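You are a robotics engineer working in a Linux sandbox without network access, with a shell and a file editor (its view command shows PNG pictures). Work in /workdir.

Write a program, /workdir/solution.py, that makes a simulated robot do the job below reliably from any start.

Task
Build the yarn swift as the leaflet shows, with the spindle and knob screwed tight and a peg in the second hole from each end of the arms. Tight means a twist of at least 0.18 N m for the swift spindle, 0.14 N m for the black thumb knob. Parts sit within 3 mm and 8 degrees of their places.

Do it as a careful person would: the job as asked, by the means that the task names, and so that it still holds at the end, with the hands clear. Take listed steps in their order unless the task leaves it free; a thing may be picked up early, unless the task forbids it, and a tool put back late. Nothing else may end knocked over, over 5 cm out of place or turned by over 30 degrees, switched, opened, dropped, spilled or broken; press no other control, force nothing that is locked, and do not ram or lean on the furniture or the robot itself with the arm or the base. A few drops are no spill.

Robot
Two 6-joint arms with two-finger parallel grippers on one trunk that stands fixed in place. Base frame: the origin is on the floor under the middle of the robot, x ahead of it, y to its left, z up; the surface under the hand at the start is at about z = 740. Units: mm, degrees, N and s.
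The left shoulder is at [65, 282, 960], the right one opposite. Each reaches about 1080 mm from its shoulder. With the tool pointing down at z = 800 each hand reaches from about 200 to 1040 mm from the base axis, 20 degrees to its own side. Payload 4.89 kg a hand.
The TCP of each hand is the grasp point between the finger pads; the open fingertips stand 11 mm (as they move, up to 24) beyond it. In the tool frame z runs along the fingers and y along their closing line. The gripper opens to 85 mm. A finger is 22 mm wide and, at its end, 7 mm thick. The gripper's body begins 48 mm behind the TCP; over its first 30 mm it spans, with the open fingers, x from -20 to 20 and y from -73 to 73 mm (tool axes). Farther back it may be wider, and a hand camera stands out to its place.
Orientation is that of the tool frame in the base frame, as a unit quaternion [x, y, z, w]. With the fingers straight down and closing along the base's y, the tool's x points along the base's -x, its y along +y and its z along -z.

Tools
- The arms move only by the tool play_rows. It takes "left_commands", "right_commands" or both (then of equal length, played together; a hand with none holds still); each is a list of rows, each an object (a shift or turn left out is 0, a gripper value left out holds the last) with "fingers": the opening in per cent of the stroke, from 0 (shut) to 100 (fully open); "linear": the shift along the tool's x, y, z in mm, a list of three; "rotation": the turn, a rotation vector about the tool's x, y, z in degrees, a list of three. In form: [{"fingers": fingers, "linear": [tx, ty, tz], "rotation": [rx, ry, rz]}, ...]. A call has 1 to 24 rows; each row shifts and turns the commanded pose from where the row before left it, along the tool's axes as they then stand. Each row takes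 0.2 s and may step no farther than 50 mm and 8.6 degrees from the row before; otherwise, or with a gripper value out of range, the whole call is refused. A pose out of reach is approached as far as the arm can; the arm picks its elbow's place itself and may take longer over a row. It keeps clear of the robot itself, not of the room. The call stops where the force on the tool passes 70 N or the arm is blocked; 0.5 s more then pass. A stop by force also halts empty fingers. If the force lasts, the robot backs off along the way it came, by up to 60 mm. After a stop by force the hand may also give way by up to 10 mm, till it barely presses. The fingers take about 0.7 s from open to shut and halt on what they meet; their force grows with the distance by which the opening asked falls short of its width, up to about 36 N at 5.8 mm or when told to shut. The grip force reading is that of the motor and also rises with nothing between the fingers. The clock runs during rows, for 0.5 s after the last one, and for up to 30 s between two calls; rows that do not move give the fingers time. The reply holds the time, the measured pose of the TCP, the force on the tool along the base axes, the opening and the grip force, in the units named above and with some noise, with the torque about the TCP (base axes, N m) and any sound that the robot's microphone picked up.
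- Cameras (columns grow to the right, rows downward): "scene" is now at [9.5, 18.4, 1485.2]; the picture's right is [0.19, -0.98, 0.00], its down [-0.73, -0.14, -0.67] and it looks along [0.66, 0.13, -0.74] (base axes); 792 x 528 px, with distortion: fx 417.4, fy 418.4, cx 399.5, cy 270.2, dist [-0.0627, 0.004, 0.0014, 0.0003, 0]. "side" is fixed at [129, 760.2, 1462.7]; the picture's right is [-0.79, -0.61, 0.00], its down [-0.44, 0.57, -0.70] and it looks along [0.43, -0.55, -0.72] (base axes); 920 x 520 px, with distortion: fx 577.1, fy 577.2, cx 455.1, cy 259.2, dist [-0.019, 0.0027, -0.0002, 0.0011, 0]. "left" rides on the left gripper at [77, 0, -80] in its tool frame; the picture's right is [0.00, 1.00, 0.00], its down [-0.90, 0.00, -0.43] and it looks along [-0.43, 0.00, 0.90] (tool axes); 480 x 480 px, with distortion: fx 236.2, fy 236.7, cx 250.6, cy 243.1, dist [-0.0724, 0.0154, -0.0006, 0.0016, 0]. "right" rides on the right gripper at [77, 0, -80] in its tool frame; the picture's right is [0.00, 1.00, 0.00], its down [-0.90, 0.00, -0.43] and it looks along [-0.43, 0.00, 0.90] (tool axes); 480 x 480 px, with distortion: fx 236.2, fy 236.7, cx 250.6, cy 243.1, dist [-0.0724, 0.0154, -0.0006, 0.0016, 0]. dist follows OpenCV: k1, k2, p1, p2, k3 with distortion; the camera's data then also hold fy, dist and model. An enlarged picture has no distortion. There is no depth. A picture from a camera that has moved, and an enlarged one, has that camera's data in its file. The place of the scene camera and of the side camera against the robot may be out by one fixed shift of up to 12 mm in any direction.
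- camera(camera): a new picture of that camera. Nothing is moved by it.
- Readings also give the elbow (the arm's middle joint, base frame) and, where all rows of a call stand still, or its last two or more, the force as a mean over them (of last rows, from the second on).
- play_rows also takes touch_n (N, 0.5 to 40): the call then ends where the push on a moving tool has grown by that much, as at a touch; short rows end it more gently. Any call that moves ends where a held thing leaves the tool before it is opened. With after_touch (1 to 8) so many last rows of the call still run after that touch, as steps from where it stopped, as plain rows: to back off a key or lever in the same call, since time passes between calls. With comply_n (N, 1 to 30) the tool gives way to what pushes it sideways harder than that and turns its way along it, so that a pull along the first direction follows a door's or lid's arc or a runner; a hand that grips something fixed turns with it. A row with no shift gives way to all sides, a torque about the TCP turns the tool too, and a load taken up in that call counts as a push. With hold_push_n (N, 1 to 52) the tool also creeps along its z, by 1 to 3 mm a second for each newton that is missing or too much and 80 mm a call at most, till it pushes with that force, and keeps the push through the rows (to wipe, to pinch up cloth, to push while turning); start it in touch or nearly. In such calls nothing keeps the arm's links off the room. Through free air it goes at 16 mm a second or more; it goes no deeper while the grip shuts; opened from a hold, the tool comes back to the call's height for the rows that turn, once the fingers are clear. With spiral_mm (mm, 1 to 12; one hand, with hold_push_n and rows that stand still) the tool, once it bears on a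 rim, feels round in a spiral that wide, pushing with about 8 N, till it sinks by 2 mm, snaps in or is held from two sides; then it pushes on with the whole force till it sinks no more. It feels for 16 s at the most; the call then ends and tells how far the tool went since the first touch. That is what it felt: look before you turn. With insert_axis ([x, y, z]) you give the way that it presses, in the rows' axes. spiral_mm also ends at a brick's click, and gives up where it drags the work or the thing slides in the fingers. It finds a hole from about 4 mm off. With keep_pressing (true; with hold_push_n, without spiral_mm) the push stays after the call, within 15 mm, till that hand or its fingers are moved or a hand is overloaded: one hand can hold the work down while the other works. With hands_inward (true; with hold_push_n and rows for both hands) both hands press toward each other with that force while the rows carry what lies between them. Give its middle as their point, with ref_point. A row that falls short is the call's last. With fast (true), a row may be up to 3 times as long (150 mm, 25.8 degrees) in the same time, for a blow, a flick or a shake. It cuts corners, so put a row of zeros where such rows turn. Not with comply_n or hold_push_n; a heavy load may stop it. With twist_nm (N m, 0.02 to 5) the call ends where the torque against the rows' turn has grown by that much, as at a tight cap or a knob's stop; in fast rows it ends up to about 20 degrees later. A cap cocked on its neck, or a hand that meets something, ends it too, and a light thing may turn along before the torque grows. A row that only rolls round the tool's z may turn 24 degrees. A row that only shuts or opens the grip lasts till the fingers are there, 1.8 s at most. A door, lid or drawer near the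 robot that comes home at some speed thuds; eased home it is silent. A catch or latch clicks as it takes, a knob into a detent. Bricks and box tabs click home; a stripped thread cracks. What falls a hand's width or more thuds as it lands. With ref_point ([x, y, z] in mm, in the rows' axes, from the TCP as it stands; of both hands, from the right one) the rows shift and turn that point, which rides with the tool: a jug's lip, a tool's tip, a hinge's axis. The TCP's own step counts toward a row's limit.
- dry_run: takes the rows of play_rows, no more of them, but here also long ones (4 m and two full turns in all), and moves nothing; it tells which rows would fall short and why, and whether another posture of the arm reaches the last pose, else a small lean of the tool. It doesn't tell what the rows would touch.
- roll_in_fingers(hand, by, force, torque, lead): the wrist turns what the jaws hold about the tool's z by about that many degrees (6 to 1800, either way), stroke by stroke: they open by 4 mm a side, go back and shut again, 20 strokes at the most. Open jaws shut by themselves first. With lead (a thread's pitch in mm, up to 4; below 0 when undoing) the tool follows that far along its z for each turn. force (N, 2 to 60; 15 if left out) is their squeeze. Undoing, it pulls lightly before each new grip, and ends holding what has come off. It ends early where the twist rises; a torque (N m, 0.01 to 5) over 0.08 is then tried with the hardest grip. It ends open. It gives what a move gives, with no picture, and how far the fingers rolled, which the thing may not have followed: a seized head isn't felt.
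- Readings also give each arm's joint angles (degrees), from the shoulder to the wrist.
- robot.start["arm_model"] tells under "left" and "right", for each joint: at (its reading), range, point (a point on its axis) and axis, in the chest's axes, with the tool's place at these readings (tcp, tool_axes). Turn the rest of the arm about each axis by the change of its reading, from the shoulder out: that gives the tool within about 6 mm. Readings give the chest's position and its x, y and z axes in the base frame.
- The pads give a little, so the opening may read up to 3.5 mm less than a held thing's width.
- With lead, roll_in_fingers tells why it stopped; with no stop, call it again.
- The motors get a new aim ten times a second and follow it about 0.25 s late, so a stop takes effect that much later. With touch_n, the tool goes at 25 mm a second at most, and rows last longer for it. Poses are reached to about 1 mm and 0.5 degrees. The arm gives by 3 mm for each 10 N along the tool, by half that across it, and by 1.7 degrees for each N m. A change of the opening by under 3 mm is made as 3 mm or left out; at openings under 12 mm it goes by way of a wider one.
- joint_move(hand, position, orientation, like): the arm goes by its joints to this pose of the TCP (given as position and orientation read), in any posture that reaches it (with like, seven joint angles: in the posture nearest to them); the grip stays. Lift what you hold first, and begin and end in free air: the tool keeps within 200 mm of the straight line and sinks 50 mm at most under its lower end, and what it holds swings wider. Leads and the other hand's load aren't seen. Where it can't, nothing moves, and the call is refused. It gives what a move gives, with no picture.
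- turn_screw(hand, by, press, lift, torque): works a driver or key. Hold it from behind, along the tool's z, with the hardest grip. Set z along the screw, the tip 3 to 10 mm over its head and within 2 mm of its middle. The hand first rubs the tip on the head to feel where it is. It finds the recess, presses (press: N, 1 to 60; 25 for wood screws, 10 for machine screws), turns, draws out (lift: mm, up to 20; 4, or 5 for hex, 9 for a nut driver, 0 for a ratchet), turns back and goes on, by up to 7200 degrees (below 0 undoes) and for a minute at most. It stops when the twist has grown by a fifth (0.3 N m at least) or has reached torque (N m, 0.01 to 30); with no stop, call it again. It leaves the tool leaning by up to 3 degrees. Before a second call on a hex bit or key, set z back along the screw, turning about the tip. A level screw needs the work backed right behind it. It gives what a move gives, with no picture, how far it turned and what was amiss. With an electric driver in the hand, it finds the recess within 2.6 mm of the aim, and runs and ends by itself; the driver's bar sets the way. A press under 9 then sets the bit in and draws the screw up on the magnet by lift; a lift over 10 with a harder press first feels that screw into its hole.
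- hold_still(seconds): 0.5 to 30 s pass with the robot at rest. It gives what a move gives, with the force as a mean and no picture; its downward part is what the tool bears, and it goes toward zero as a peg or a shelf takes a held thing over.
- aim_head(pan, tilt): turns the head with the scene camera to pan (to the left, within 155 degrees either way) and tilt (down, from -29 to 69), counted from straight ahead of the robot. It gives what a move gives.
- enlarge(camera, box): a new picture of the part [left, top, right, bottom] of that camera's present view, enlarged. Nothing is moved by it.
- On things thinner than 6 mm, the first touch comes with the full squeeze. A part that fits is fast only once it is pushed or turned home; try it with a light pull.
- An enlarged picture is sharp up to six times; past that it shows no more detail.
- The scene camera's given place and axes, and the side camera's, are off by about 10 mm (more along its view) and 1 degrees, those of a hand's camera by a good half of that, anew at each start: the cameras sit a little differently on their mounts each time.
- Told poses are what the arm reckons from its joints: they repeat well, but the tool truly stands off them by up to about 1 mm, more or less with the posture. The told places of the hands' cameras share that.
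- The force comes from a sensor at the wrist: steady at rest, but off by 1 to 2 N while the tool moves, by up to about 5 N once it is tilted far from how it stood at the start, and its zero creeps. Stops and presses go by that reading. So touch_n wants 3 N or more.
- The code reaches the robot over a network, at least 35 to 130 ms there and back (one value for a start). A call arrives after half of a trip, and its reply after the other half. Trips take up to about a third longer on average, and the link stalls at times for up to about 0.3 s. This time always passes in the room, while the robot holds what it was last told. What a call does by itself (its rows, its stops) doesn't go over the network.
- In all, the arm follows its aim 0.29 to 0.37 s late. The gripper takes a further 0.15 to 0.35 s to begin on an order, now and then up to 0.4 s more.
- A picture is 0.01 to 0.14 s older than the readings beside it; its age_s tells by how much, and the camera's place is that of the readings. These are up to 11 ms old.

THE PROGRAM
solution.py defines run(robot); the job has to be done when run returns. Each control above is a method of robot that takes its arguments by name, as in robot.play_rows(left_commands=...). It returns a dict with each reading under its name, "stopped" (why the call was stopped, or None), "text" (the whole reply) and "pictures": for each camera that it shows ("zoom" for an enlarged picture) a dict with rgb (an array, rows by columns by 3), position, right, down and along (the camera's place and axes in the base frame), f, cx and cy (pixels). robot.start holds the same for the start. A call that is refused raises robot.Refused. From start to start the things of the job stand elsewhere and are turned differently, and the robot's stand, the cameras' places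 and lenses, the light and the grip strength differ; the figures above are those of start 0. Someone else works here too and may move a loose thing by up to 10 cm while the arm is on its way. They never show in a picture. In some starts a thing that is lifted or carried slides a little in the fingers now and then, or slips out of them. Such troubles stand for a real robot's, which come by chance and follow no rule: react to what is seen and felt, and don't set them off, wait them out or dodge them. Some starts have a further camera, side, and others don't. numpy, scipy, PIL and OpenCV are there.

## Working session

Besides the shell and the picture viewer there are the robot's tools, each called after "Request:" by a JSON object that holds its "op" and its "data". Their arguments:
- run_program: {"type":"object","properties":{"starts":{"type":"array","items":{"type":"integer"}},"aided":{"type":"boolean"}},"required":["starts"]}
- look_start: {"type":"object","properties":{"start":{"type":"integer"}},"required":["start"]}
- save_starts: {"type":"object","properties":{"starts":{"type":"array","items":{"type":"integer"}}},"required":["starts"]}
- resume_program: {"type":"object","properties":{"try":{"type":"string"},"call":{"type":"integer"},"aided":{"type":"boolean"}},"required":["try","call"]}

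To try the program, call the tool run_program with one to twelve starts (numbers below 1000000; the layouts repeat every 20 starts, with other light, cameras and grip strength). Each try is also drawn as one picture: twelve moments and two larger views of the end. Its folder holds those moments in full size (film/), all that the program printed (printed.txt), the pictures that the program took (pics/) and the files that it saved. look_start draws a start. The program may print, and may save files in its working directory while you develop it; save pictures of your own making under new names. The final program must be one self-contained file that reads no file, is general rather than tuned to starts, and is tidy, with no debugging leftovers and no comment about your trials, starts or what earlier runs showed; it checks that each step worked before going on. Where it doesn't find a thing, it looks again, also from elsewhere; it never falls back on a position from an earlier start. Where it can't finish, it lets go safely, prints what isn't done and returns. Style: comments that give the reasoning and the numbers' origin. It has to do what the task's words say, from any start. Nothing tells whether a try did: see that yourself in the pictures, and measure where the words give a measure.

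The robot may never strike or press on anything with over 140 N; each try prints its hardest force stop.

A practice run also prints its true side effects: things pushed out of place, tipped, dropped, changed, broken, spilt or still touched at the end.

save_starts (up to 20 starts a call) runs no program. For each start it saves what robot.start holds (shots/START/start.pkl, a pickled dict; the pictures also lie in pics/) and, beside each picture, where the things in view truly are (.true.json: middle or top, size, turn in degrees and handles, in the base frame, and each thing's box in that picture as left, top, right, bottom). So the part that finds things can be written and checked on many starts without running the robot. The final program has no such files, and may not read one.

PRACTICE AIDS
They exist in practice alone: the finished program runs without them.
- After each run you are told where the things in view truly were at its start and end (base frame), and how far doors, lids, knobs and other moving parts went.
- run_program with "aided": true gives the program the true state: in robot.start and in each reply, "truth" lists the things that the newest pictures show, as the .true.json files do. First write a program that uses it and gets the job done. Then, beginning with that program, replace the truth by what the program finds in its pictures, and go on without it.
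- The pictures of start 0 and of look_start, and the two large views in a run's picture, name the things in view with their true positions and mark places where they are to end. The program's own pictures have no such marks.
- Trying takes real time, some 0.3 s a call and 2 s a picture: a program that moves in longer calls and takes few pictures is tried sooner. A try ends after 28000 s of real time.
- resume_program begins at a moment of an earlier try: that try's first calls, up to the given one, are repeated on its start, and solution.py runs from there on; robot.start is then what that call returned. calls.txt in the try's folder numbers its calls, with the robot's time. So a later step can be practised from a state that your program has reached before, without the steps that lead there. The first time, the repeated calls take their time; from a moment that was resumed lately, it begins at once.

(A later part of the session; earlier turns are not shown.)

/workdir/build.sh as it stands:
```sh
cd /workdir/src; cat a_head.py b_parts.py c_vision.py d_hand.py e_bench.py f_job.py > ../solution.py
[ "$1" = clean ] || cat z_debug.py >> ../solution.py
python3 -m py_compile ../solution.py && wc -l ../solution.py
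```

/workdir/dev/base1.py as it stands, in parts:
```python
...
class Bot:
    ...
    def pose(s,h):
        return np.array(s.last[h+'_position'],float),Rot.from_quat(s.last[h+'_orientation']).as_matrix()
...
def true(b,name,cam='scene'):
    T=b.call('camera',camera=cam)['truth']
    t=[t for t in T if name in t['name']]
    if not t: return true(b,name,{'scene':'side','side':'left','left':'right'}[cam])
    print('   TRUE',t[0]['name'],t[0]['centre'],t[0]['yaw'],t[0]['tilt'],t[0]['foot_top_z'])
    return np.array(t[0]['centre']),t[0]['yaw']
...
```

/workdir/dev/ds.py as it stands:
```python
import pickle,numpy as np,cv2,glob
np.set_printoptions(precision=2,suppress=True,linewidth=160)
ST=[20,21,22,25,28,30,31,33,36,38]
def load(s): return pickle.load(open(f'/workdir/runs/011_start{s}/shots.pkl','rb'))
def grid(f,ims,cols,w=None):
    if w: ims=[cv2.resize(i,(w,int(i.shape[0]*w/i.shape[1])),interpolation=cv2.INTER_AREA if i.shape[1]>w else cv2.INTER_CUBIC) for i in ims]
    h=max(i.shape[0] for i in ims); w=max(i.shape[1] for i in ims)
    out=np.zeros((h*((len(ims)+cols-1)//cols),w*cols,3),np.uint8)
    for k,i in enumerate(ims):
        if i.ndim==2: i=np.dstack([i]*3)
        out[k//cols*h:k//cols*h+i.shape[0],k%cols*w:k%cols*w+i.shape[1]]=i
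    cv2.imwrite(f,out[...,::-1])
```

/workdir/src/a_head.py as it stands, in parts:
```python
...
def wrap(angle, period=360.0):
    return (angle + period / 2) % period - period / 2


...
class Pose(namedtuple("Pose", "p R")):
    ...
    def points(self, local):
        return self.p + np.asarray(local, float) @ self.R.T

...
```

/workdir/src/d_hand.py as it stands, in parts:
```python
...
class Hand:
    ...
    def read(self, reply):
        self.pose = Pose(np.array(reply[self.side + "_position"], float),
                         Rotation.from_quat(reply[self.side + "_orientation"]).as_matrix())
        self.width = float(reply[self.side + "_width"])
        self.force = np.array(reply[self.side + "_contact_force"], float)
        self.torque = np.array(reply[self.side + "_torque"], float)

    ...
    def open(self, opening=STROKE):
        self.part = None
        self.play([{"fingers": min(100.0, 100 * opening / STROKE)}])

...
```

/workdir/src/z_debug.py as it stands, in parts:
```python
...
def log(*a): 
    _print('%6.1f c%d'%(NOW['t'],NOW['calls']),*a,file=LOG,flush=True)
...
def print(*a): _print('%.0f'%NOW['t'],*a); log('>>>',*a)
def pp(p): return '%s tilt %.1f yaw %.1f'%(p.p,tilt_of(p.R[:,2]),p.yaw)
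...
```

```bash
cd /workdir && cat src/f_job.py src/z_debug.py
```

```text
# ------------------------------------------------------------------ building

# Heights of the parts' undersides in the finished swift, above the table: the
# sums of the parts' heights, the half-laps sharing one level.
SEATS = {NOTCHED_FOOT: 0, CROSS_FOOT: 0, SPINDLE: 2, SPACER: 40, RING: 62,
         PALE_ARM: 71, DARK_ARM: 71, WASHER: 89, KNOB: 99, PEG: 73}
ROD_TOP = 110.0

# Both threads (M6 and M8) take six turns.  The twist aimed at is well over
# twice the task's figure, since the wrist's reading also holds friction and
# 0.1 N m of noise.  The base holds 0.034 N m on the table for each newton of
# weight and press, which sets the press.
Thread = namedtuple("Thread", "pitch needed aim press")
THREADS = {SPINDLE: Thread(1.0, 0.18, 0.45, 15.0), KNOB: Thread(1.25, 0.14, 0.33, 8.0)}
TURNS = 6
STROKE_YAWS = 145.0, -120.0  # keeps the last joint inside its range of 175 either way


class Builder(Bench):
    """Puts the swift together."""

    # ---- the place to build on

    def choose_site(self):
        """The place on the bare table with the most room for the cross of arms."""
        foot = self.loose[NOTCHED_FOOT][0]
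        self.park(self.right)
        view, _ = self.survey(self.left, (min(foot.p[0], 650) - 20, foot.p[1], TABLE + 400))
        cell = 4.0
        x, y = np.meshgrid(np.arange(250, 1050, cell), np.arange(-450, 650, cell), indexing="ij")
        ground = np.dstack([x, y, np.full_like(x, TABLE)])
        free = look_up(view.mask("table"), view.project(ground)) > 0.5
        # The foot's own place counts as free, with the strip that its height hides.
        u, v, _ = np.moveaxis(np.abs(foot.inverse().points(ground)), 2, 0)
        free |= (u < NOTCHED_FOOT.length / 2 + 18) & (v < NOTCHED_FOOT.width / 2 + 16)
        free = cv2.morphologyEx(free.astype(np.uint8), cv2.MORPH_CLOSE, np.ones((3, 3)))
        free[[0, -1]] = free[:, [0, -1]] = 0
        room = cv2.distanceTransform(free, cv2.DIST_L2, 5) * cell
        # Lying diagonally, the cross needs the least width between the boards.
        span = int(PALE_ARM.length / 2 / np.sqrt(2) / cell)
        cross = np.eye(2 * span + 1, dtype=np.uint8)
        room = cv2.erode(room, cross | cross[::-1])
        # Beyond 60 mm of room, a place well within both arms' reach counts for more.
        merit = np.minimum(room, 60) + 0.2 * room - 0.06 * np.hypot(x - 520, y)
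        best = np.unravel_index(merit.argmax(), merit.shape)
        if room[best] < 15:
            raise Trouble("there is no room on the table to build")
        return ground[best]

    # ---- the swift so far

    def note(self, part, pose):
        """Records a part in the swift; all the others share its axis."""
        self.built[part] = pose
        for other, known in self.built.items():
            self.built[other] = Pose(at_height(pose.p, known.p[2]), known.R)

    def check(self, hand, part, views=None, spread=8.0, spin=8.0):
        """Measures a part of the swift again in its seat; tells whether it is there."""
        known = self.built[part]
        views = views or [hand.view_of(part, known)]
        pose, quality = fit(part, views, known, (spread, spread, 0, 0, 0, 0 if part.round else spin))
        if quality > GOOD:
            self.note(part, pose)
        return quality > GOOD

    def look_over(self, hand, part):
        """Looks at a part of the swift from above, and from farther if it has shifted."""
        for height, spread, spin in ((110, 8, 8), (220, 30, 45)):
            top = self.built[part].points(Z * part.height)
            self.hover(hand, Pose(top + [45, 0, height], downward()))
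            if self.check(hand, part, None, spread, spin):
                return True
        return False

    def is_seated(self, hand, part):
        """Whether two views show a part of the swift level and at its height."""
        known = self.built[part]
        lean = 0 if part.round else 5
        spread = (8, 8, 12, lean, lean, 0 if part.round else 6)
        pose, quality = fit(part, self.stereo(hand, part, known), known, spread, effort=5000)
        good = quality > GOOD and abs(pose.p[2] - known.p[2]) < 3 and tilt_of(pose.R[:, 2]) < 3.5
        if good:
            self.note(part, upright(at_height(pose.p, known.p[2]), pose.yaw))
        return good

    # ---- setting parts in

    def holding_pose(self, hand, goal, yaw=0.0):
        """The tool pose that puts the held part at `goal`, the tool's yaw near `yaw`."""
        tool = goal @ hand.held.inverse()
        spin = yaw - yaw_of(tool)
        spin = spin if hand.part.round else 180 * round(wrap(spin) / 180)
        return goal @ upright((0, 0, 0), spin) @ hand.held.inverse()

    def insert(self, part, below, goal, mouth, slack=2.5, yaw=0.0, touch=5.0):
        """Lowers the held part to goal(), which is reckoned from the part `below`.

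        mouth is the height at which the two first meet.  The part counts as
        in once it is within `slack` of the goal.  The same camera measures
        both the part and its target just before, so that its errors cancel.
        """
        hand = self.hand_for(part)
        aside = [0, 55, 0] if not part.round else [-45, 0, 0]
        # Should it meet the rim, it tries round about; the first steps lie
        # along the tool's x, in which the camera judges the part least well.
        for dx, dy, spin in ((0, 0, 0), (0, 0, 0), (2, 0, 1), (-2, 0, -1), (0, 2, 0), (0, -2, 0), (4, 0, 2), (-4, 0, -2)):
            tool = self.holding_pose(hand, goal(), yaw)
            rise = mouth - goal().p[2]
            self.hover(hand, tool.shifted(Z * (rise + 22) + tool.R @ aside * [1, 1, 0]))
            self.measure_grip(hand)
            if not self.check(hand, below):
                if not self.look_over(hand, below):
                    raise GiveUp(f"the {below.name} is no longer in its place")
                continue
            tool = self.holding_pose(hand, goal() @ upright((0, 0, 0), spin), yaw)
            tool = tool.shifted(tool.R @ [dx, dy, 0] * [1, 1, 0])
            hand.go(tool.shifted(Z * (rise + 12)))
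            hand.settle(tool.shifted(Z * (rise + 5)))
            # Slowly through the mouth and onto the seat, faster in between.
            for left, step in ((rise - 6, 1.2), (4, 4.0), (0, 1.0)):
                left = max(left, 0)
                if hand.pose.p[2] > tool.p[2] + left + 0.5:
                    if hand.go(tool.shifted(Z * left), step, touch_n=touch):
                        break
            if hand.pose.p[2] - tool.p[2] < slack:
                return
            print(f"the {part.name} stopped {hand.pose.p[2] - tool.p[2]:.0f} mm short; trying again")
            hand.go(Pose(at_height(hand.pose.p, tool.p[2] + rise + 14), hand.pose.R), 3.0)
        raise Trouble(f"the {part.name} does not go in")

    def let_go(self, hand):
        """Opens the fingers and draws them off the part."""
        part, pose = hand.part, hand.pose @ hand.held
        hand.open(max(part.width, hand.width) + 14)
        top = pose.points(Z * part.height)[2]
        hand.go(hand.pose.shifted(Z * max(20, top + 40 - hand.pose.p[2])), 20.0)

    def set_down(self, hand, goal):
        """Sets the held part on the ground at `goal`, and lets go."""
        tool = self.holding_pose(hand, goal, yaw_of(hand.pose))
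        self.travel(hand, tool.shifted(Z * 30))
        if not hand.go(tool.shifted(Z * 9), 5.0, touch_n=5):
            hand.go(tool.shifted(-Z * 4), 1.0, touch_n=4)
        self.let_go(hand)

    def attempt(self, part, work):
        """Finds and picks up a part and does `work` with it, anew after any trouble."""
        hand = self.hand_for(part)
        for _ in range(7):
            origin = None
            try:
                origin = self.pick(part, self.find(part))
                return work()
            except Trouble as trouble:
                print(f"{trouble}; starting this step again")
                self.built.pop(part, None)
                self.recover(hand, origin)
        raise GiveUp(f"the {part.name} could not be fitted")

    def recover(self, hand, origin):
        """Puts back what the hand still holds, and raises the hand."""
        try:
            if hand.part:
                part = hand.part
                hand.go(hand.pose.shifted(Z * 15), 5.0)
                self.set_down(hand, origin)
                self.loose[part].append(origin)
        except Trouble as trouble:
            print(trouble)
        hand.open(hand.width + 14)
        hand.go(Pose(at_height(hand.pose.p, max(hand.pose.p[2], TABLE + 220)), hand.pose.R), 20.0)

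    # ---- screwing

    def run_down(self, hand, part, start, turns):
        """Spins a screw down in strokes of the wrist until it seats.

        start is its pose when this begins.  The twist stop of 0.07 N m lies
        under the 0.1 at which the thin rod slips in the fingers.
        """
        pitch, (width, (level,)) = THREADS[part].pitch, GRIPS[part]
        turned = 0.0
        while turned < turns + 1.5:
            hand.open(width + 12)
            sunk = max(start.p[2] - pitch * turned, TABLE + SEATS[part])
            hand.go(Pose(at_height(start.p, sunk + level + reach(width)), downward(yaw_of(hand.pose))), 5.0)
            hand.play(hand.roll(STROKE_YAWS[0]) + [{}, {"fingers": 0}])
            if abs(hand.width - width) > 3:
                raise Trouble(f"the {part.name} is not between the fingers")
            # Half a millimetre more than the thread's lead keeps about 2 N on it.
            stopped = hand.play([{"linear": [0, 0, 0.75 * pitch + 0.5]}] + hand.roll(STROKE_YAWS[1]), twist_nm=0.07)
            turned += max(STROKE_YAWS[0] - yaw_of(hand.pose), 120) / 360
            if stopped and turned > turns - 1.5:
                break
        hand.open(width + 14)

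    def tighten(self, hand, part):
        """Twists a seated screw tight while pressing the base down; returns the twist."""
        thread, known = THREADS[part], self.built[part]
        if part is SPINDLE:
            # By its knurled collar; the hand leans so that the rod passes the palm.
            width, centre, pitch, inset = 25.2, known.points(Z * 36), -25, 6.5
        else:
            width, centre, pitch, inset = 30, known.points(Z * 10), 0, 6.0
        tool = backed(Pose(centre, downward(90, pitch)), reach(width) - inset)
        hand.open(width + 16)
        over = TABLE + ROD_TOP + 45 - tool.p[2]
        self.travel(hand, tool.shifted(Z * over))
        hand.settle(tool.shifted(Z * 20))
        if hand.go(tool, 3.0, touch_n=6):
            raise Trouble(f"the fingers cannot get round the {part.name}")
        hand.play([{}] * 3)
        force, torque = hand.force, hand.torque
        hand.shut()
        twists, total = [0.0, 0.0, 0.0], 0.0
        while np.mean(twists[-3:]) < thread.aim and total < 150 and sum(t > 1.7 * thread.needed for t in twists) < 14:
            # The arm yields 0.3 mm a newton along the tool and half that across it.
            missing = np.clip(thread.press - (hand.force - force)[2], -6, 8)
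            press = {"linear": (np.array([0.15, 0.15, 0.3]) * (hand.pose.R.T @ (-Z * missing))).tolist()}
            angle = 0 if missing > 5 and len(twists) < 6 else 3 if max(twists[-2:]) > 0.1 else 7
            hand.play([press] + (hand.swing(centre, -angle) if angle else []) + [{}] * 3)
            lever = np.cross(hand.pose.p - centre, hand.force - force) / 1000
            twists.append(float((hand.torque - torque + lever)[2]))
            total += angle
        hand.go(hand.pose.shifted(Z * 0.3))
        hand.open(width + 16)
        hand.go(hand.pose.shifted(Z * over), 20.0)
        return max(np.mean(twists[k:k + 3]) for k in range(len(twists) - 2))

    def screw_in(self, part, below, mouth):
        hand, thread = self.right, THREADS[part]
        home = TABLE + SEATS[part]
        self.insert(part, below, lambda: upright(at_height(self.built[below].p, home + TURNS * thread.pitch - 1)),
                    mouth, slack=3.0, yaw=STROKE_YAWS[0] - 25, touch=4.0)
        # The first stroke is about the screw's own axis, however it sits in the fingers.
        centre, angle = (hand.pose @ hand.held).p, STROKE_YAWS[1] - yaw_of(hand.pose)
        hand.play(hand.swing(centre, angle, sink=thread.pitch + 0.5))
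        start, turns = upright(at_height(centre, home + (TURNS - 0.6) * thread.pitch)), TURNS - 0.6
        self.note(part, upright(at_height(centre, home)))
        for _ in range(3):
            self.run_down(hand, part, start, turns)
            hand.go(Pose(at_height(hand.pose.p, TABLE + ROD_TOP + 50), hand.pose.R), 20.0)
            hand.play(hand.roll(0.0))
            if not self.look_over(hand, part):
                raise Trouble(f"the {part.name} is not on its thread")
            twist = self.tighten(hand, part)
            hand.go(Pose(hand.pose.p, downward(yaw_of(hand.pose))))
            hand.play(hand.roll(0.0))
            if twist > 1.5 * thread.needed and self.is_seated(hand, part):
                print(f"the {part.name} is tight at {twist:.2f} N m")
                return
            start, turns = self.built[part].shifted(Z * 2), 2.0
        raise Trouble(f"the {part.name} does not come tight")

    # ---- the leaflet's steps

    def lay_foot(self):
        """Step 1: the notched foot goes to a clear place, notch up."""
        self.survey(self.right, (600, -250, TABLE + 440))
        self.park(self.right)
        self.retry(lambda: self.calibrate(self.left, self.find(NOTCHED_FOOT)))
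        self.find(NOTCHED_FOOT)
        site = self.retry(self.choose_site)

        def work():
            hand = self.left
            yaw = 45.0 if yaw_of(hand.pose) > 0 else -45.0
            # Across first and round afterward, so that its ends sweep over bare table.
            lying = hand.pose @ hand.held
            self.travel(hand, hand.pose.shifted((site - lying.p) * [1, 1, 0]))
            self.measure_grip(hand)
            self.set_down(hand, upright(site, yaw))
            self.note(NOTCHED_FOOT, upright(site, yaw))
            if not self.look_over(hand, NOTCHED_FOOT):
                raise Trouble("the notched foot does not lie where it was put")
        self.attempt(NOTCHED_FOOT, work)
        self.park(self.left)
        self.note(NOTCHED_FOOT, self.retry(lambda: self.calibrate(self.right, self.built[NOTCHED_FOOT])))
        self.park(self.right)

    def retry(self, action):
        for _ in range(3):
            try:
                return action()
            except Trouble as trouble:
                print(f"{trouble}; trying again")
                last = trouble
        raise GiveUp(str(last))

    def stack(self, part, below, mouth, along=None, across=0.0):
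        """Sets a part onto the swift; a bar lies along or across the bar `along`."""
        hand, seat = self.hand_for(part), TABLE + SEATS[part]
        lap = part in (CROSS_FOOT, DARK_ARM)

        def goal():
            return upright(at_height(self.built[below].p, seat), self.built[along].yaw + across if along else 0.0)

        def work():
            # A half-lap that has begun to mesh drops home when it is let go.
            self.insert(part, below, goal, mouth, slack=part.height / 2 - 3 if lap else 3.0)
            self.let_go(hand)
            self.note(part, goal())
            if not (self.is_seated(hand, part) if lap else self.look_over(hand, part)):
                raise Trouble(f"the {part.name} is not in its seat")
        self.attempt(part, work)

    def hole(self, arm, end):
        return upright(at_height(self.built[arm].points(X * end * SECOND_HOLE), TABLE + SEATS[PEG]))

    def peg_is_in(self, arm, end):
        hand, known = self.right, self.hole(arm, end)
        self.hover(hand, Pose(known.p + [0, 0, PEG.height + 70], downward()))
        pose, quality = fit(PEG, [hand.view_of(PEG, known)], known, (4, 4, 3, 4, 4, 0), Pose(known.p, known.R))
        return quality > 0.45

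    def set_peg(self, arm, end):
        def work():
            # The arms rock and spring back under a press, so the peg is not pressed.
            self.insert(PEG, arm, lambda: self.hole(arm, end).shifted(Z * 0.5), TABLE + SEATS[WASHER], touch=3.0)
            self.let_go(self.right)
            self.pegs[arm, end] = self.hole(arm, end)
            if not self.peg_is_in(arm, end):
                del self.pegs[arm, end]
                raise Trouble("the peg does not stand in its hole")
        self.attempt(PEG, work)

    def set_pegs(self):
        """Step 10, the holes farthest from the pegs' board first, so none is passed over."""
        if not (self.look_over(self.right, DARK_ARM) and self.look_over(self.right, PALE_ARM)):
            raise GiveUp("the arms are no longer in their place")
        holes = [(arm, end) for arm in (PALE_ARM, DARK_ARM) for end in (1, -1)]
        holes.sort(key=lambda hole: -self.hole(*hole).p @ [-0.3, 1, 0])
        for _ in range(3):
            for hole in holes:
                if hole not in self.pegs:
                    self.set_peg(*hole)
            for hole in holes:
                if not self.peg_is_in(*hole):
                    del self.pegs[hole]
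            if len(self.pegs) == len(holes):
                return
        raise GiveUp("not all pegs stay in their holes")

    def steps(self):
        rod = TABLE + ROD_TOP
        feet = TABLE + NOTCHED_FOOT.height
        return [
            ("lay the notched foot", self.left, self.lay_foot),
            ("fit the cross foot", self.left, lambda: self.stack(CROSS_FOOT, NOTCHED_FOOT, feet, NOTCHED_FOOT, 90)),
            ("screw in the spindle", self.right,
             lambda: self.attempt(SPINDLE, lambda: self.screw_in(SPINDLE, CROSS_FOOT, feet))),
            ("slide on the spacer", self.right, lambda: self.stack(SPACER, SPINDLE, rod)),
            ("slide on the nylon ring", self.right, lambda: self.stack(RING, SPACER, rod)),
            ("slide on the pale arm", self.left, lambda: self.stack(PALE_ARM, RING, rod, NOTCHED_FOOT)),
            ("fit the dark arm", self.left, lambda: self.stack(DARK_ARM, PALE_ARM, rod, PALE_ARM, 90)),
            ("slide on the washer", self.right, lambda: self.stack(WASHER, DARK_ARM, rod)),
            ("screw on the knob", self.right, lambda: self.attempt(KNOB, lambda: self.screw_in(KNOB, WASHER, rod))),
            ("set the four pegs", self.right, self.set_pegs)]


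def run(robot):
    builder = Builder(robot)
    steps, working = builder.steps(), None
    for number, (name, hand, step) in enumerate(steps):
        try:
            if working not in (None, hand):
                builder.park(working)
            working = hand
            step()
            print(f"done: {name}")
        except (GiveUp, Trouble, robot.Refused) as reason:
            print(f"stopped, because {reason}")
            print("not done: " + "; ".join(later[0] for later in steps[number:]))
            break
    builder.park(working)


# ---- practice-only instrumentation
import pickle, time, traceback, sys
np.set_printoptions(precision=1,suppress=True,linewidth=200)
LOG=open('log.txt','w'); FITS=open('fits.pkl','wb'); NOW={'t':0,'calls':0,'n':0}
def log(*a): 
    _print('%6.1f c%d'%(NOW['t'],NOW['calls']),*a,file=LOG,flush=True)
_print=print
def print(*a): _print('%.0f'%NOW['t'],*a); log('>>>',*a)
def pp(p): return '%s tilt %.1f yaw %.1f'%(p.p,tilt_of(p.R[:,2]),p.yaw)
_View=View.__init__
def _v(self,picture,mount):
    _View(self,picture,mount); self.raw={k:v for k,v in picture.items() if k!='rgb'}; self.call=NOW['calls']
View.__init__=_v
_correct=View.correct
def _c(self,mount): _correct(self,mount); self.mount=np.array(mount)
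View.correct=_c
_fit=fit
def fit(part,views,guess,spread,frame=None,effort=2500):
    pose,q=_fit(part,views,guess,spread,frame,effort); who=sys._getframe(1).f_code.co_name
    if who!='spot':
        NOW['n']+=1
        if who!='calibrate': log('  fit#%d'%NOW['n'],who,part.name,'q %.2f'%q,pp(pose),'d',pose.p-guess.p)
        name=[k for k,v in globals().items() if v is part][0]
        pickle.dump(dict(n=NOW['n'],who=who,part=name,views=[(v.raw,v.mount,v.call,cv2.imencode('.png',v.rgb.astype(np.uint8))[1]) for v in views],guess=tuple(guess),spread=spread,frame=frame and tuple(frame),pose=tuple(pose),q=q),FITS); FITS.flush()
    return pose,q
_spot=spot
def spot(part,view,base,*a,**k):
    r=_spot(part,view,base,*a,**k); log('    spot',part.name,['%.2f@%.0f,%.0f'%(m,*p.p[:2]) for m,p in r[:5] if m>0.2]); return r
def wrap_method(cls,name,after):
    f=getattr(cls,name)
    def g(self,*a,**k):
        r=f(self,*a,**k); after(self,r,*a,**k); return r
    setattr(cls,name,g)
def _play(h,r,rows,**o):
    if o or len(rows)<7 and rows[-1]=={}: log('      ',h.side[0],o,'STOP' if r else '','p',h.pose.p,'yaw %.1f'%yaw_of(h.pose),'F',h.force,'Tz %.2f w %.1f'%(h.torque[2],h.width))
wrap_method(Hand,'play',_play)
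wrap_method(Hand,'shut',lambda h,r:log('  shut w',h.width,h.pose.p))
wrap_method(Bench,'calibrate',lambda b,r,h,f:log('  mount',h.side,np.round(h.mount,2).tolist(),pp(r)))
wrap_method(Bench,'plan_grasp',lambda b,r,part,pose:log('  grasp',part.name,pp(pose),'tool yaw %.0f lean %.0f'%(yaw_of(pose@r[0]),tilt_of(-r[0].R[:,2])),'open',r[1],'clear %.1f'%clearance(pose@r[0],hand_boxes(r[1]),b.obstacles(but=(part,pose)))))
wrap_method(Bench,'measure_grip',lambda b,r,h:log('  held',h.held.p,'axis',h.held.R[:2,2]*57.3))
wrap_method(Builder,'choose_site',lambda b,r:log('  site',r))
class Counted:
    def __init__(s,r): s.r=r; s.start=r.start; s.Refused=r.Refused
    def __getattr__(s,n):
        def f(**k):
            r=getattr(s.r,n)(**k); NOW['calls']+=1; NOW['t']=r.get('t',NOW['t'])
            if r.get('stopped') and 'as was asked' not in r['stopped'] and 'torque grew' not in r['stopped']: log('  STOPPED',r['stopped'][:200])
            extra=[l for l in r['text'].split('\n') if n=='play_rows' and not l.startswith(('left','right','t:','chest','head','stopped'))]
            if extra: log('  TEXT',[e[:200] for e in extra])
            return r
        return f
_run=run
def run(robot):
    t0=time.time()
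    try: _run(Counted(robot))
    except Exception: log(traceback.format_exc()); raise
    finally: log('real',time.time()-t0)
```

```bash
cd /workdir && cat dev/vt.py && python3 -c "
import json,glob
f=sorted(glob.glob('shots/0/pics/*scene*.true.json')+glob.glob('shots/0/*scene*.true.json'))[0]
d=json.load(open(f))
print(type(d)); 
for t in (d if isinstance(d,list) else d.get('things')): print(t)
" | cut -c1-300; cat last.sh; ls runs
```

```text
import sys,time,pickle,os
from ds import *
exec(''.join(open('/workdir/src/'+f).read() for f in ('a_head.py','b_parts.py','c_vision.py')))
KEY={'notched':NOTCHED_FOOT,'cross':CROSS_FOOT,'pale':PALE_ARM,'dark':DARK_ARM,'spacer':SPACER,'ring':RING,'washer':WASHER,'knob':KNOB,'spindle':SPINDLE,'peg':PEG}
def truth(T,k): return [t for t in T if k+' ' in t['name']+' ']
def tpose(t,part): return upright(np.array(t['centre'])-Z*part.height/2,t['yaw'])
def draw(part,view,pose,crop=None):
    im=view.rgb.astype(np.uint8).copy(); s=2; im=cv2.resize(im,None,fx=s,fy=s,interpolation=cv2.INTER_CUBIC)
    o=part.outline(pose.inverse().points(view.camera.p)); ax=pose.R[None]
    if part.round: ax=facing(view,pose.p[None],ax)
    u,v=view.place(o[:,:3],pose.p[None],ax); m,_=edge_match(part,view,pose,pose.p[None],pose.R[None],(0.6,))
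    for a,b,c in zip(u[0],v[0],m[0]): cv2.circle(im,(int((a+.5)*s*16-8),int((b+.5)*s*16-8)),28,(0,255,0) if c>.5 else (255,0,0),-1,cv2.LINE_AA,4)
    if crop:
        cu,cv=(u.min()+u.max())/2*s,(v.min()+v.max())/2*s; r=max(np.ptp(u),np.ptp(v))*s*0.65
        im=cv2.getRectSubPix(im,(int(2*r),int(2*r)),(float(cu),float(cv)))
    return im
def mounts(s):
    return pickle.load(open('/tmp/mounts.pkl','rb'))[s]
<class 'dict'>
{'name': 'notched swift foot', 'centre': [701.0, 131.0, 752.0], 'size': [280.0, 40.0, 24.0], 'yaw': 49.0, 'tilt': 0, 'foot_top_z': [740.0, 764.0], 'box': [363, 221, 447, 299]}
{'name': 'swift cross foot', 'centre': [693.0, 348.0, 758.0], 'size': [280.0, 40.0, 24.0], 'yaw': -2.0, 'tilt': 0, 'foot_top_z': [746.0, 770.0], 'box': [285, 206, 339, 293]}
{'name': 'wooden spacer', 'centre': [540.0, -159.0, 757.0], 'size': [34.0, 34.0, 22.0], 'yaw': -29.0, 'tilt': 0, 'foot_top_z': [746.0, 768.0], 'box': [517, 320, 536, 339]}
{'name': 'nylon bearing ring', 'centre': [613.0, -129.0, 750.0], 'size': [42.0, 42.0, 9.0], 'yaw': -13.0, 'tilt': 0, 'foot_top_z': [746.0, 755.0], 'box': [501, 293, 521, 311]}
{'name': 'brass washer', 'centre': [552.0, -313.0, 748.0], 'size': [24.0, 24.0, 9.0], 'yaw': -84.0, 'tilt': 23, 'foot_top_z': [739.0, 758.0], 'box': [593, 332, 605, 344]}
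{'name': 'pale swift arm', 'centre': [663.0, 550.0, 755.0], 'size': [360.0, 34.0, 18.0], 'yaw': -25.0, 'tilt': 4, 'foot_top_z': [740.0, 770.0], 'box': [168, 202, 290, 296]}
{'name': 'dark swift arm', 'centre': [693.0, 401.0, 755.0], 'size': [360.0, 34.0, 18.0], 'yaw': 179.0, 'tilt': 0, 'foot_top_z': [746.0, 764.0], 'box': [258, 196, 324, 303]}
{'name': 'yarn peg', 'centre': [803.0, -98.0, 800.0], 'size': [18.0, 18.0, 106.0], 'yaw': -86.0, 'tilt': 0, 'foot_top_z': [747.0, 853.0], 'box': [496, 208, 510, 240]}
{'name': 'yarn peg', 'centre': [807.0, -173.0, 800.0], 'size': [18.0, 18.0, 106.0], 'yaw': -86.0, 'tilt': 0, 'foot_top_z': [747.0, 853.0], 'box': [526, 211, 543, 242]}
{'name': 'yarn peg', 'centre': [812.0, -248.0, 800.0], 'size': [18.0, 18.0, 106.0], 'yaw': -86.0, 'tilt': 0, 'foot_top_z': [747.0, 853.0]}
{'name': 'yarn peg', 'centre': [732.0, -253.0, 800.0], 'size': [18.0, 18.0, 106.0], 'yaw': -86.0, 'tilt': 0, 'foot_top_z': [747.0, 853.0], 'box': [562, 237, 580, 269]}
{'name': 'swift spindle', 'centre': [723.0, -103.0, 801.0], 'size': [26.0, 26.0, 108.0], 'yaw': -86.0, 'tilt': 0, 'foot_top_z': [747.0, 855.0], 'box': [497, 231, 511, 263]}
{'name': 'black thumb knob', 'centre': [541.0, -257.0, 756.0], 'size': [30.0, 30.0, 20.0], 'yaw': 25.0, 'tilt': 0, 'foot_top_z': [746.0, 766.0], 'box': [565, 329, 582, 345]}
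{'name': 'parts board', 'centre': [692.0, -180.0, 754.0], 'size': [240.0, 320.0, 29.0], 'yaw': -86.0, 'tilt': 0, 'foot_top_z': [740.0, 769.0], 'box': [480, 229, 596, 345]}
{'name': 'parts board', 'centre': [695.0, 428.0, 743.0], 'size': [240.0, 320.0, 6.0], 'yaw': -92.0, 'tilt': 0, 'foot_top_z': [740.0, 746.0], 'box': [213, 199, 348, 303]}
cd /workdir; date; R=$(ls -d runs/* | tail -1); echo $R; tail -1 $R/calls.txt
python3 mont.py /tmp/a.png ${1:-5} ${2:-320} $(ls $R/pics/*.png | grep -v '000_\|scene\|side')
002_start0
003_start4
004_start4
005_start4
006_start4
007_start4
008_start4
009_start4
010_start4
011_start20
011_start21
011_start22
011_start25
011_start28
011_start30
011_start31
011_start33
011_start36
011_start38
012_start4
013_start4
```

```bash
cd /workdir && python3 - <<'E'
s=open('src/z_debug.py').read()
s=s.replace("""        if who!='calibrate': log('  fit#%d'%NOW['n'],who,part.name,'q %.2f'%q,pp(pose),'d',pose.p-guess.p)""",
"""        if who!='calibrate': log('  fit#%d'%NOW['n'],who,part.name,'q %.2f'%q,pp(pose),'d',pose.p-guess.p,err(part,pose))""")
s=s.replace("_fit=fit\n","""TRUE={'notched foot':'notched','cross foot':'cross','pale arm':'pale','dark arm':'dark','spacer':'spacer','nylon ring':'ring','brass washer':'washer','thumb knob':'knob','spindle':'spindle','peg':'peg'}
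def err(part,pose):
    c=pose.points(Z*part.height/2); T=[t for t in NOW.get('truth',[]) if TRUE.get(part.name,'#') in t['name'].split()]
    if not T: return ''
    t=min(T,key=lambda t:np.linalg.norm(c-t['centre']))
    return '| ERR %s tilt %s'%(c-t['centre'],t['tilt'])+('' if part.round else ' dyaw %.1f'%wrap(pose.yaw-t['yaw'],180))
_fit=fit
""")
s=s.replace("NOW['t']=r.get('t',NOW['t'])\n","NOW['t']=r.get('t',NOW['t'])\n            if r.get('truth'): NOW['truth']=r['truth']\n")
open('src/z_debug.py','w').write(s)
E
sh build.sh
```

```text
1312 ../solution.py
```

Request:
{"op": "run_program", "data": {"starts": [0,4,5], "aided": true}}

```text
start 0: the program ran to its end; ended at 1172 s after 769 calls; force stops 0; side effects: none; picture: runs/014_start0/film.png
truly, at the start (base frame, mm): notched swift foot middle [701.0, 131.0, 752.0], turned 49.0 degrees; swift cross foot middle [693.0, 348.0, 758.0], turned -2.0 degrees; wooden spacer middle [540.0, -159.0, 757.0], turned -29.0 degrees; nylon bearing ring middle [613.0, -129.0, 750.0], turned -13.0 degrees; brass washer middle [552.0, -313.0, 748.0], turned -84.0 degrees; pale swift arm middle [663.0, 550.0, 755.0], turned -25.0 degrees; dark swift arm middle [693.0, 401.0, 755.0], turned 179.0 degrees; yarn peg middle [803.0, -98.0, 800.0], turned -86.0 degrees; yarn peg middle [807.0, -173.0, 800.0], turned -86.0 degrees; yarn peg middle [812.0, -248.0, 800.0], turned -86.0 degrees; yarn peg middle [732.0, -253.0, 800.0], turned -86.0 degrees; swift spindle middle [723.0, -103.0, 801.0], turned -86.0 degrees; black thumb knob middle [541.0, -257.0, 756.0], turned 25.0 degrees; parts board middle [692.0, -180.0, 754.0], turned -86.0 degrees; parts board middle [695.0, 428.0, 743.0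], turned -92.0 degrees
truly, at the end (base frame, mm): notched swift foot middle [651.0, 123.0, 752.0], turned 37.0 degrees; swift cross foot middle [651.0, 123.0, 752.0], turned -52.0 degrees; wooden spacer middle [652.0, 123.0, 791.0], turned -33.0 degrees; nylon bearing ring middle [651.0, 123.0, 806.0], turned -18.0 degrees; brass washer middle [651.0, 123.0, 833.0], turned -7.0 degrees; pale swift arm middle [652.0, 123.0, 820.0], turned 41.0 degrees; dark swift arm middle [652.0, 123.0, 820.0], turned 131.0 degrees; yarn peg middle [802.0, -98.0, 800.0], turned -78.0 degrees; yarn peg middle [568.0, 219.0, 866.0], turned -86.0 degrees; yarn peg middle [812.0, -248.0, 800.0], turned -86.0 degrees; yarn peg middle [732.0, -252.0, 800.0], turned -86.0 degrees; swift spindle middle [651.0, 123.0, 796.0], turned 4.0 degrees; black thumb knob middle [651.0, 123.0, 849.0], turned 141.0 degrees; parts board middle [695.0, 428.0, 743.0], turned -92.0 degrees
113 done: lay the notched foot
149 done: fit the cross foot
389 the spindle is tight at 0.44 N m
389 done: screw in the spindle
432 done: slide on the spacer
471 done: slide on the nylon ring
516 done: slide on the pale arm
554 done: fit the dark arm
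598 done: slide on the washer
792 the thumb knob is tight at 0.34 N m
792 done: screw on the knob
831 the peg stopped 8 mm short; trying again
884 the right arm cannot reach its pose; starting this step again
926 the right arm cannot reach its pose; starting this step again
972 the right arm cannot reach its pose; starting this step again
1016 the right arm cannot reach its pose; starting this step again
1061 the right arm cannot reach its pose; starting this step again
1107 the right arm cannot reach its pose; starting this step again
1155 the right arm cannot reach its pose; starting this step again
1168 stopped, because the peg could not be fitted
1168 not done: set the four pegs

start 4: the program ran to its end; ended at 1123 s after 812 calls; force stops 0; side effects: none; picture: runs/014_start4/film.png
truly, at the start (base frame, mm): notched swift foot middle [577.0, 71.0, 752.0], turned -180.0 degrees; swift cross foot middle [508.0, 221.0, 758.0], turned -15.0 degrees; wooden spacer middle [471.0, -400.0, 757.0], turned 170.0 degrees; nylon bearing ring middle [390.0, -301.0, 750.0], turned 23.0 degrees; brass washer middle [517.0, -267.0, 750.0], turned 63.0 degrees; pale swift arm middle [549.0, 375.0, 755.0], turned -15.0 degrees; dark swift arm middle [529.0, 298.0, 755.0], turned -15.0 degrees; yarn peg middle [651.0, -277.0, 800.0], turned -99.0 degrees; yarn peg middle [639.0, -351.0, 800.0], turned -99.0 degrees; yarn peg middle [626.0, -425.0, 800.0], turned -99.0 degrees; yarn peg middle [547.0, -412.0, 800.0], turned -99.0 degrees; swift spindle middle [572.0, -264.0, 801.0], turned -99.0 degrees; black thumb knob middle [389.0, -401.0, 756.0], turned -137.0 degrees; parts board middle [525.0, -332.0, 754.0], turned -99.0 degrees; leaflet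 middle [865.0, 72.0, 873.0], turned -83.0 degrees; parts board middle [529.0, 298.0, 743.0], turned -105.0 degrees
truly, at the end (base frame, mm): notched swift foot middle [577.0, -13.0, 752.0], turned 134.0 degrees; swift cross foot middle [578.0, -13.0, 752.0], turned 44.0 degrees; wooden spacer middle [577.0, -13.0, 791.0], turned 160.0 degrees; nylon bearing ring middle [578.0, -13.0, 806.0], turned 17.0 degrees; brass washer middle [577.0, -12.0, 833.0], turned 55.0 degrees; pale swift arm middle [577.0, -13.0, 820.0], turned -50.0 degrees; dark swift arm middle [578.0, -12.0, 820.0], turned 40.0 degrees; yarn peg middle [461.0, 162.0, 751.0], turned 14.0 degrees; yarn peg middle [480.0, -95.0, 866.0], turned -105.0 degrees; yarn peg middle [700.0, 73.0, 749.0], turned 1.0 degrees; yarn peg middle [661.0, -110.0, 866.0], turned -100.0 degrees; swift spindle middle [577.0, -13.0, 796.0], turned 107.0 degrees; black thumb knob middle [577.0, -13.0, 849.0], turned -27.0 degrees; parts board middle [525.0, -332.0, 754.0], turned -99.0 degrees; parts board middle [529.0, 298.0, 743.0], turned -105.0 degrees
107 done: lay the notched foot
144 done: fit the cross foot
176 the spindle stopped 16 mm short; trying again
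187 the spindle stopped 4 mm short; trying again
196 the spindle stopped 18 mm short; trying again
204 the spindle stopped 17 mm short; trying again
213 the spindle stopped 15 mm short; trying again
222 the spindle stopped 18 mm short; trying again
230 the spindle stopped 17 mm short; trying again
240 the spindle stopped 17 mm short; trying again
242 the spindle does not go in; starting this step again
284 the spindle stopped 15 mm short; trying again
295 the spindle stopped 3 mm short; trying again
305 the spindle stopped 19 mm short; trying again
467 the spindle is tight at 0.45 N m
467 done: screw in the spindle
507 done: slide on the spacer
547 done: slide on the nylon ring
588 done: slide on the pale arm
608 the dark arm slipped out of the fingers; starting this step again
640 the dark arm stopped 19 mm short; trying again
660 done: fit the dark arm
701 done: slide on the washer
872 the thumb knob is tight at 0.34 N m
872 done: screw on the knob
910 the peg stopped 8 mm short; trying again
922 the peg stopped 8 mm short; trying again
1011 the peg stopped 9 mm short; trying again
1120 stopped, because the peg is nowhere to be seen
1120 not done: set the four pegs

start 5: the program ran to its end; ended at 1393 s after 919 calls; force stops 0; side effects: swift peg1 on the floor; picture: runs/014_start5/film.png
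truly, at the start (base frame, mm): notched swift foot middle [617.0, 134.0, 752.0], turned 81.0 degrees; swift cross foot middle [595.0, 360.0, 758.0], turned 0.0 degrees; wooden spacer middle [532.0, -150.0, 757.0], turned 73.0 degrees; nylon bearing ring middle [460.0, -70.0, 750.0], turned -19.0 degrees; brass washer middle [689.0, -334.0, 744.0], turned 40.0 degrees; pale swift arm middle [595.0, 520.0, 755.0], turned 0.0 degrees; dark swift arm middle [595.0, 440.0, 755.0], turned 0.0 degrees; yarn peg middle [704.0, -96.0, 800.0], turned -85.0 degrees; yarn peg middle [710.0, -171.0, 800.0], turned -85.0 degrees; yarn peg middle [716.0, -246.0, 800.0], turned -85.0 degrees; yarn peg middle [636.0, -252.0, 800.0], turned -85.0 degrees; swift spindle middle [624.0, -103.0, 801.0], turned -85.0 degrees; black thumb knob middle [484.0, -275.0, 756.0], turned 170.0 degrees; parts board middle [595.0, 440.0, 743.0], turned -90.0 degrees; leaflet middle [911.0, 191.0, 873.0], turned -91.0 degrees; parts board middle [595.0, -180.0, 754.0], turned -85.0 degrees
truly, at the end (base frame, mm): notched swift foot middle [565.0, 134.0, 752.0], turned 29.0 degrees; swift cross foot middle [565.0, 134.0, 752.0], turned -60.0 degrees; wooden spacer middle [564.0, 134.0, 791.0], turned 62.0 degrees; nylon bearing ring middle [565.0, 135.0, 806.0], turned 87.0 degrees; brass washer middle [565.0, 135.0, 833.0], turned 76.0 degrees; pale swift arm middle [565.0, 135.0, 820.0], turned 101.0 degrees; dark swift arm middle [565.0, 135.0, 820.0], turned 12.0 degrees; yarn peg middle [439.0, 108.0, 866.0], turned 18.0 degrees; yarn peg middle [218.0, 275.0, 9.0], turned 125.0 degrees; yarn peg middle [745.0, 85.0, 749.0], turned 73.0 degrees; yarn peg middle [751.0, -41.0, 749.0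], turned 9.0 degrees; swift spindle middle [565.0, 134.0, 796.0], turned 1.0 degrees; black thumb knob middle [565.0, 134.0, 849.0], turned -81.0 degrees; parts board middle [595.0, 440.0, 743.0], turned -90.0 degrees; parts board middle [595.0, -180.0, 754.0], turned -85.0 degrees
120 done: lay the notched foot
159 done: fit the cross foot
193 the spindle stopped 15 mm short; trying again
205 the spindle stopped 3 mm short; trying again
214 the spindle stopped 17 mm short; trying again
224 the spindle stopped 17 mm short; trying again
445 the spindle is tight at 0.41 N m
445 done: screw in the spindle
487 done: slide on the spacer
530 done: slide on the nylon ring
572 done: slide on the pale arm
607 the dark arm stopped 31 mm short; trying again
618 the dark arm stopped 20 mm short; trying again
633 the dark arm stopped 20 mm short; trying again
648 the dark arm stopped 31 mm short; trying again
663 the dark arm stopped 31 mm short; trying again
676 the dark arm stopped 31 mm short; trying again
691 the dark arm stopped 31 mm short; trying again
704 the dark arm stopped 31 mm short; trying again
707 the dark arm does not go in; starting this step again
758 the dark arm stopped 31 mm short; trying again
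769 the dark arm stopped 30 mm short; trying again
782 the dark arm stopped 20 mm short; trying again
795 the dark arm stopped 31 mm short; trying again
807 the dark arm stopped 32 mm short; trying again
827 done: fit the dark arm
865 the brass washer stopped 7 mm short; trying again
877 the brass washer stopped 18 mm short; trying again
886 the brass washer stopped 20 mm short; trying again
906 done: slide on the washer
1138 the thumb knob is tight at 0.27 N m
1138 done: screw on the knob
1180 the peg stopped 6 mm short; trying again
1193 the peg stopped 7 mm short; trying again
1339 the peg does not stand in its hole; starting this step again
1388 stopped, because the peg is nowhere to be seen
1388 not done: set the four pegs
```

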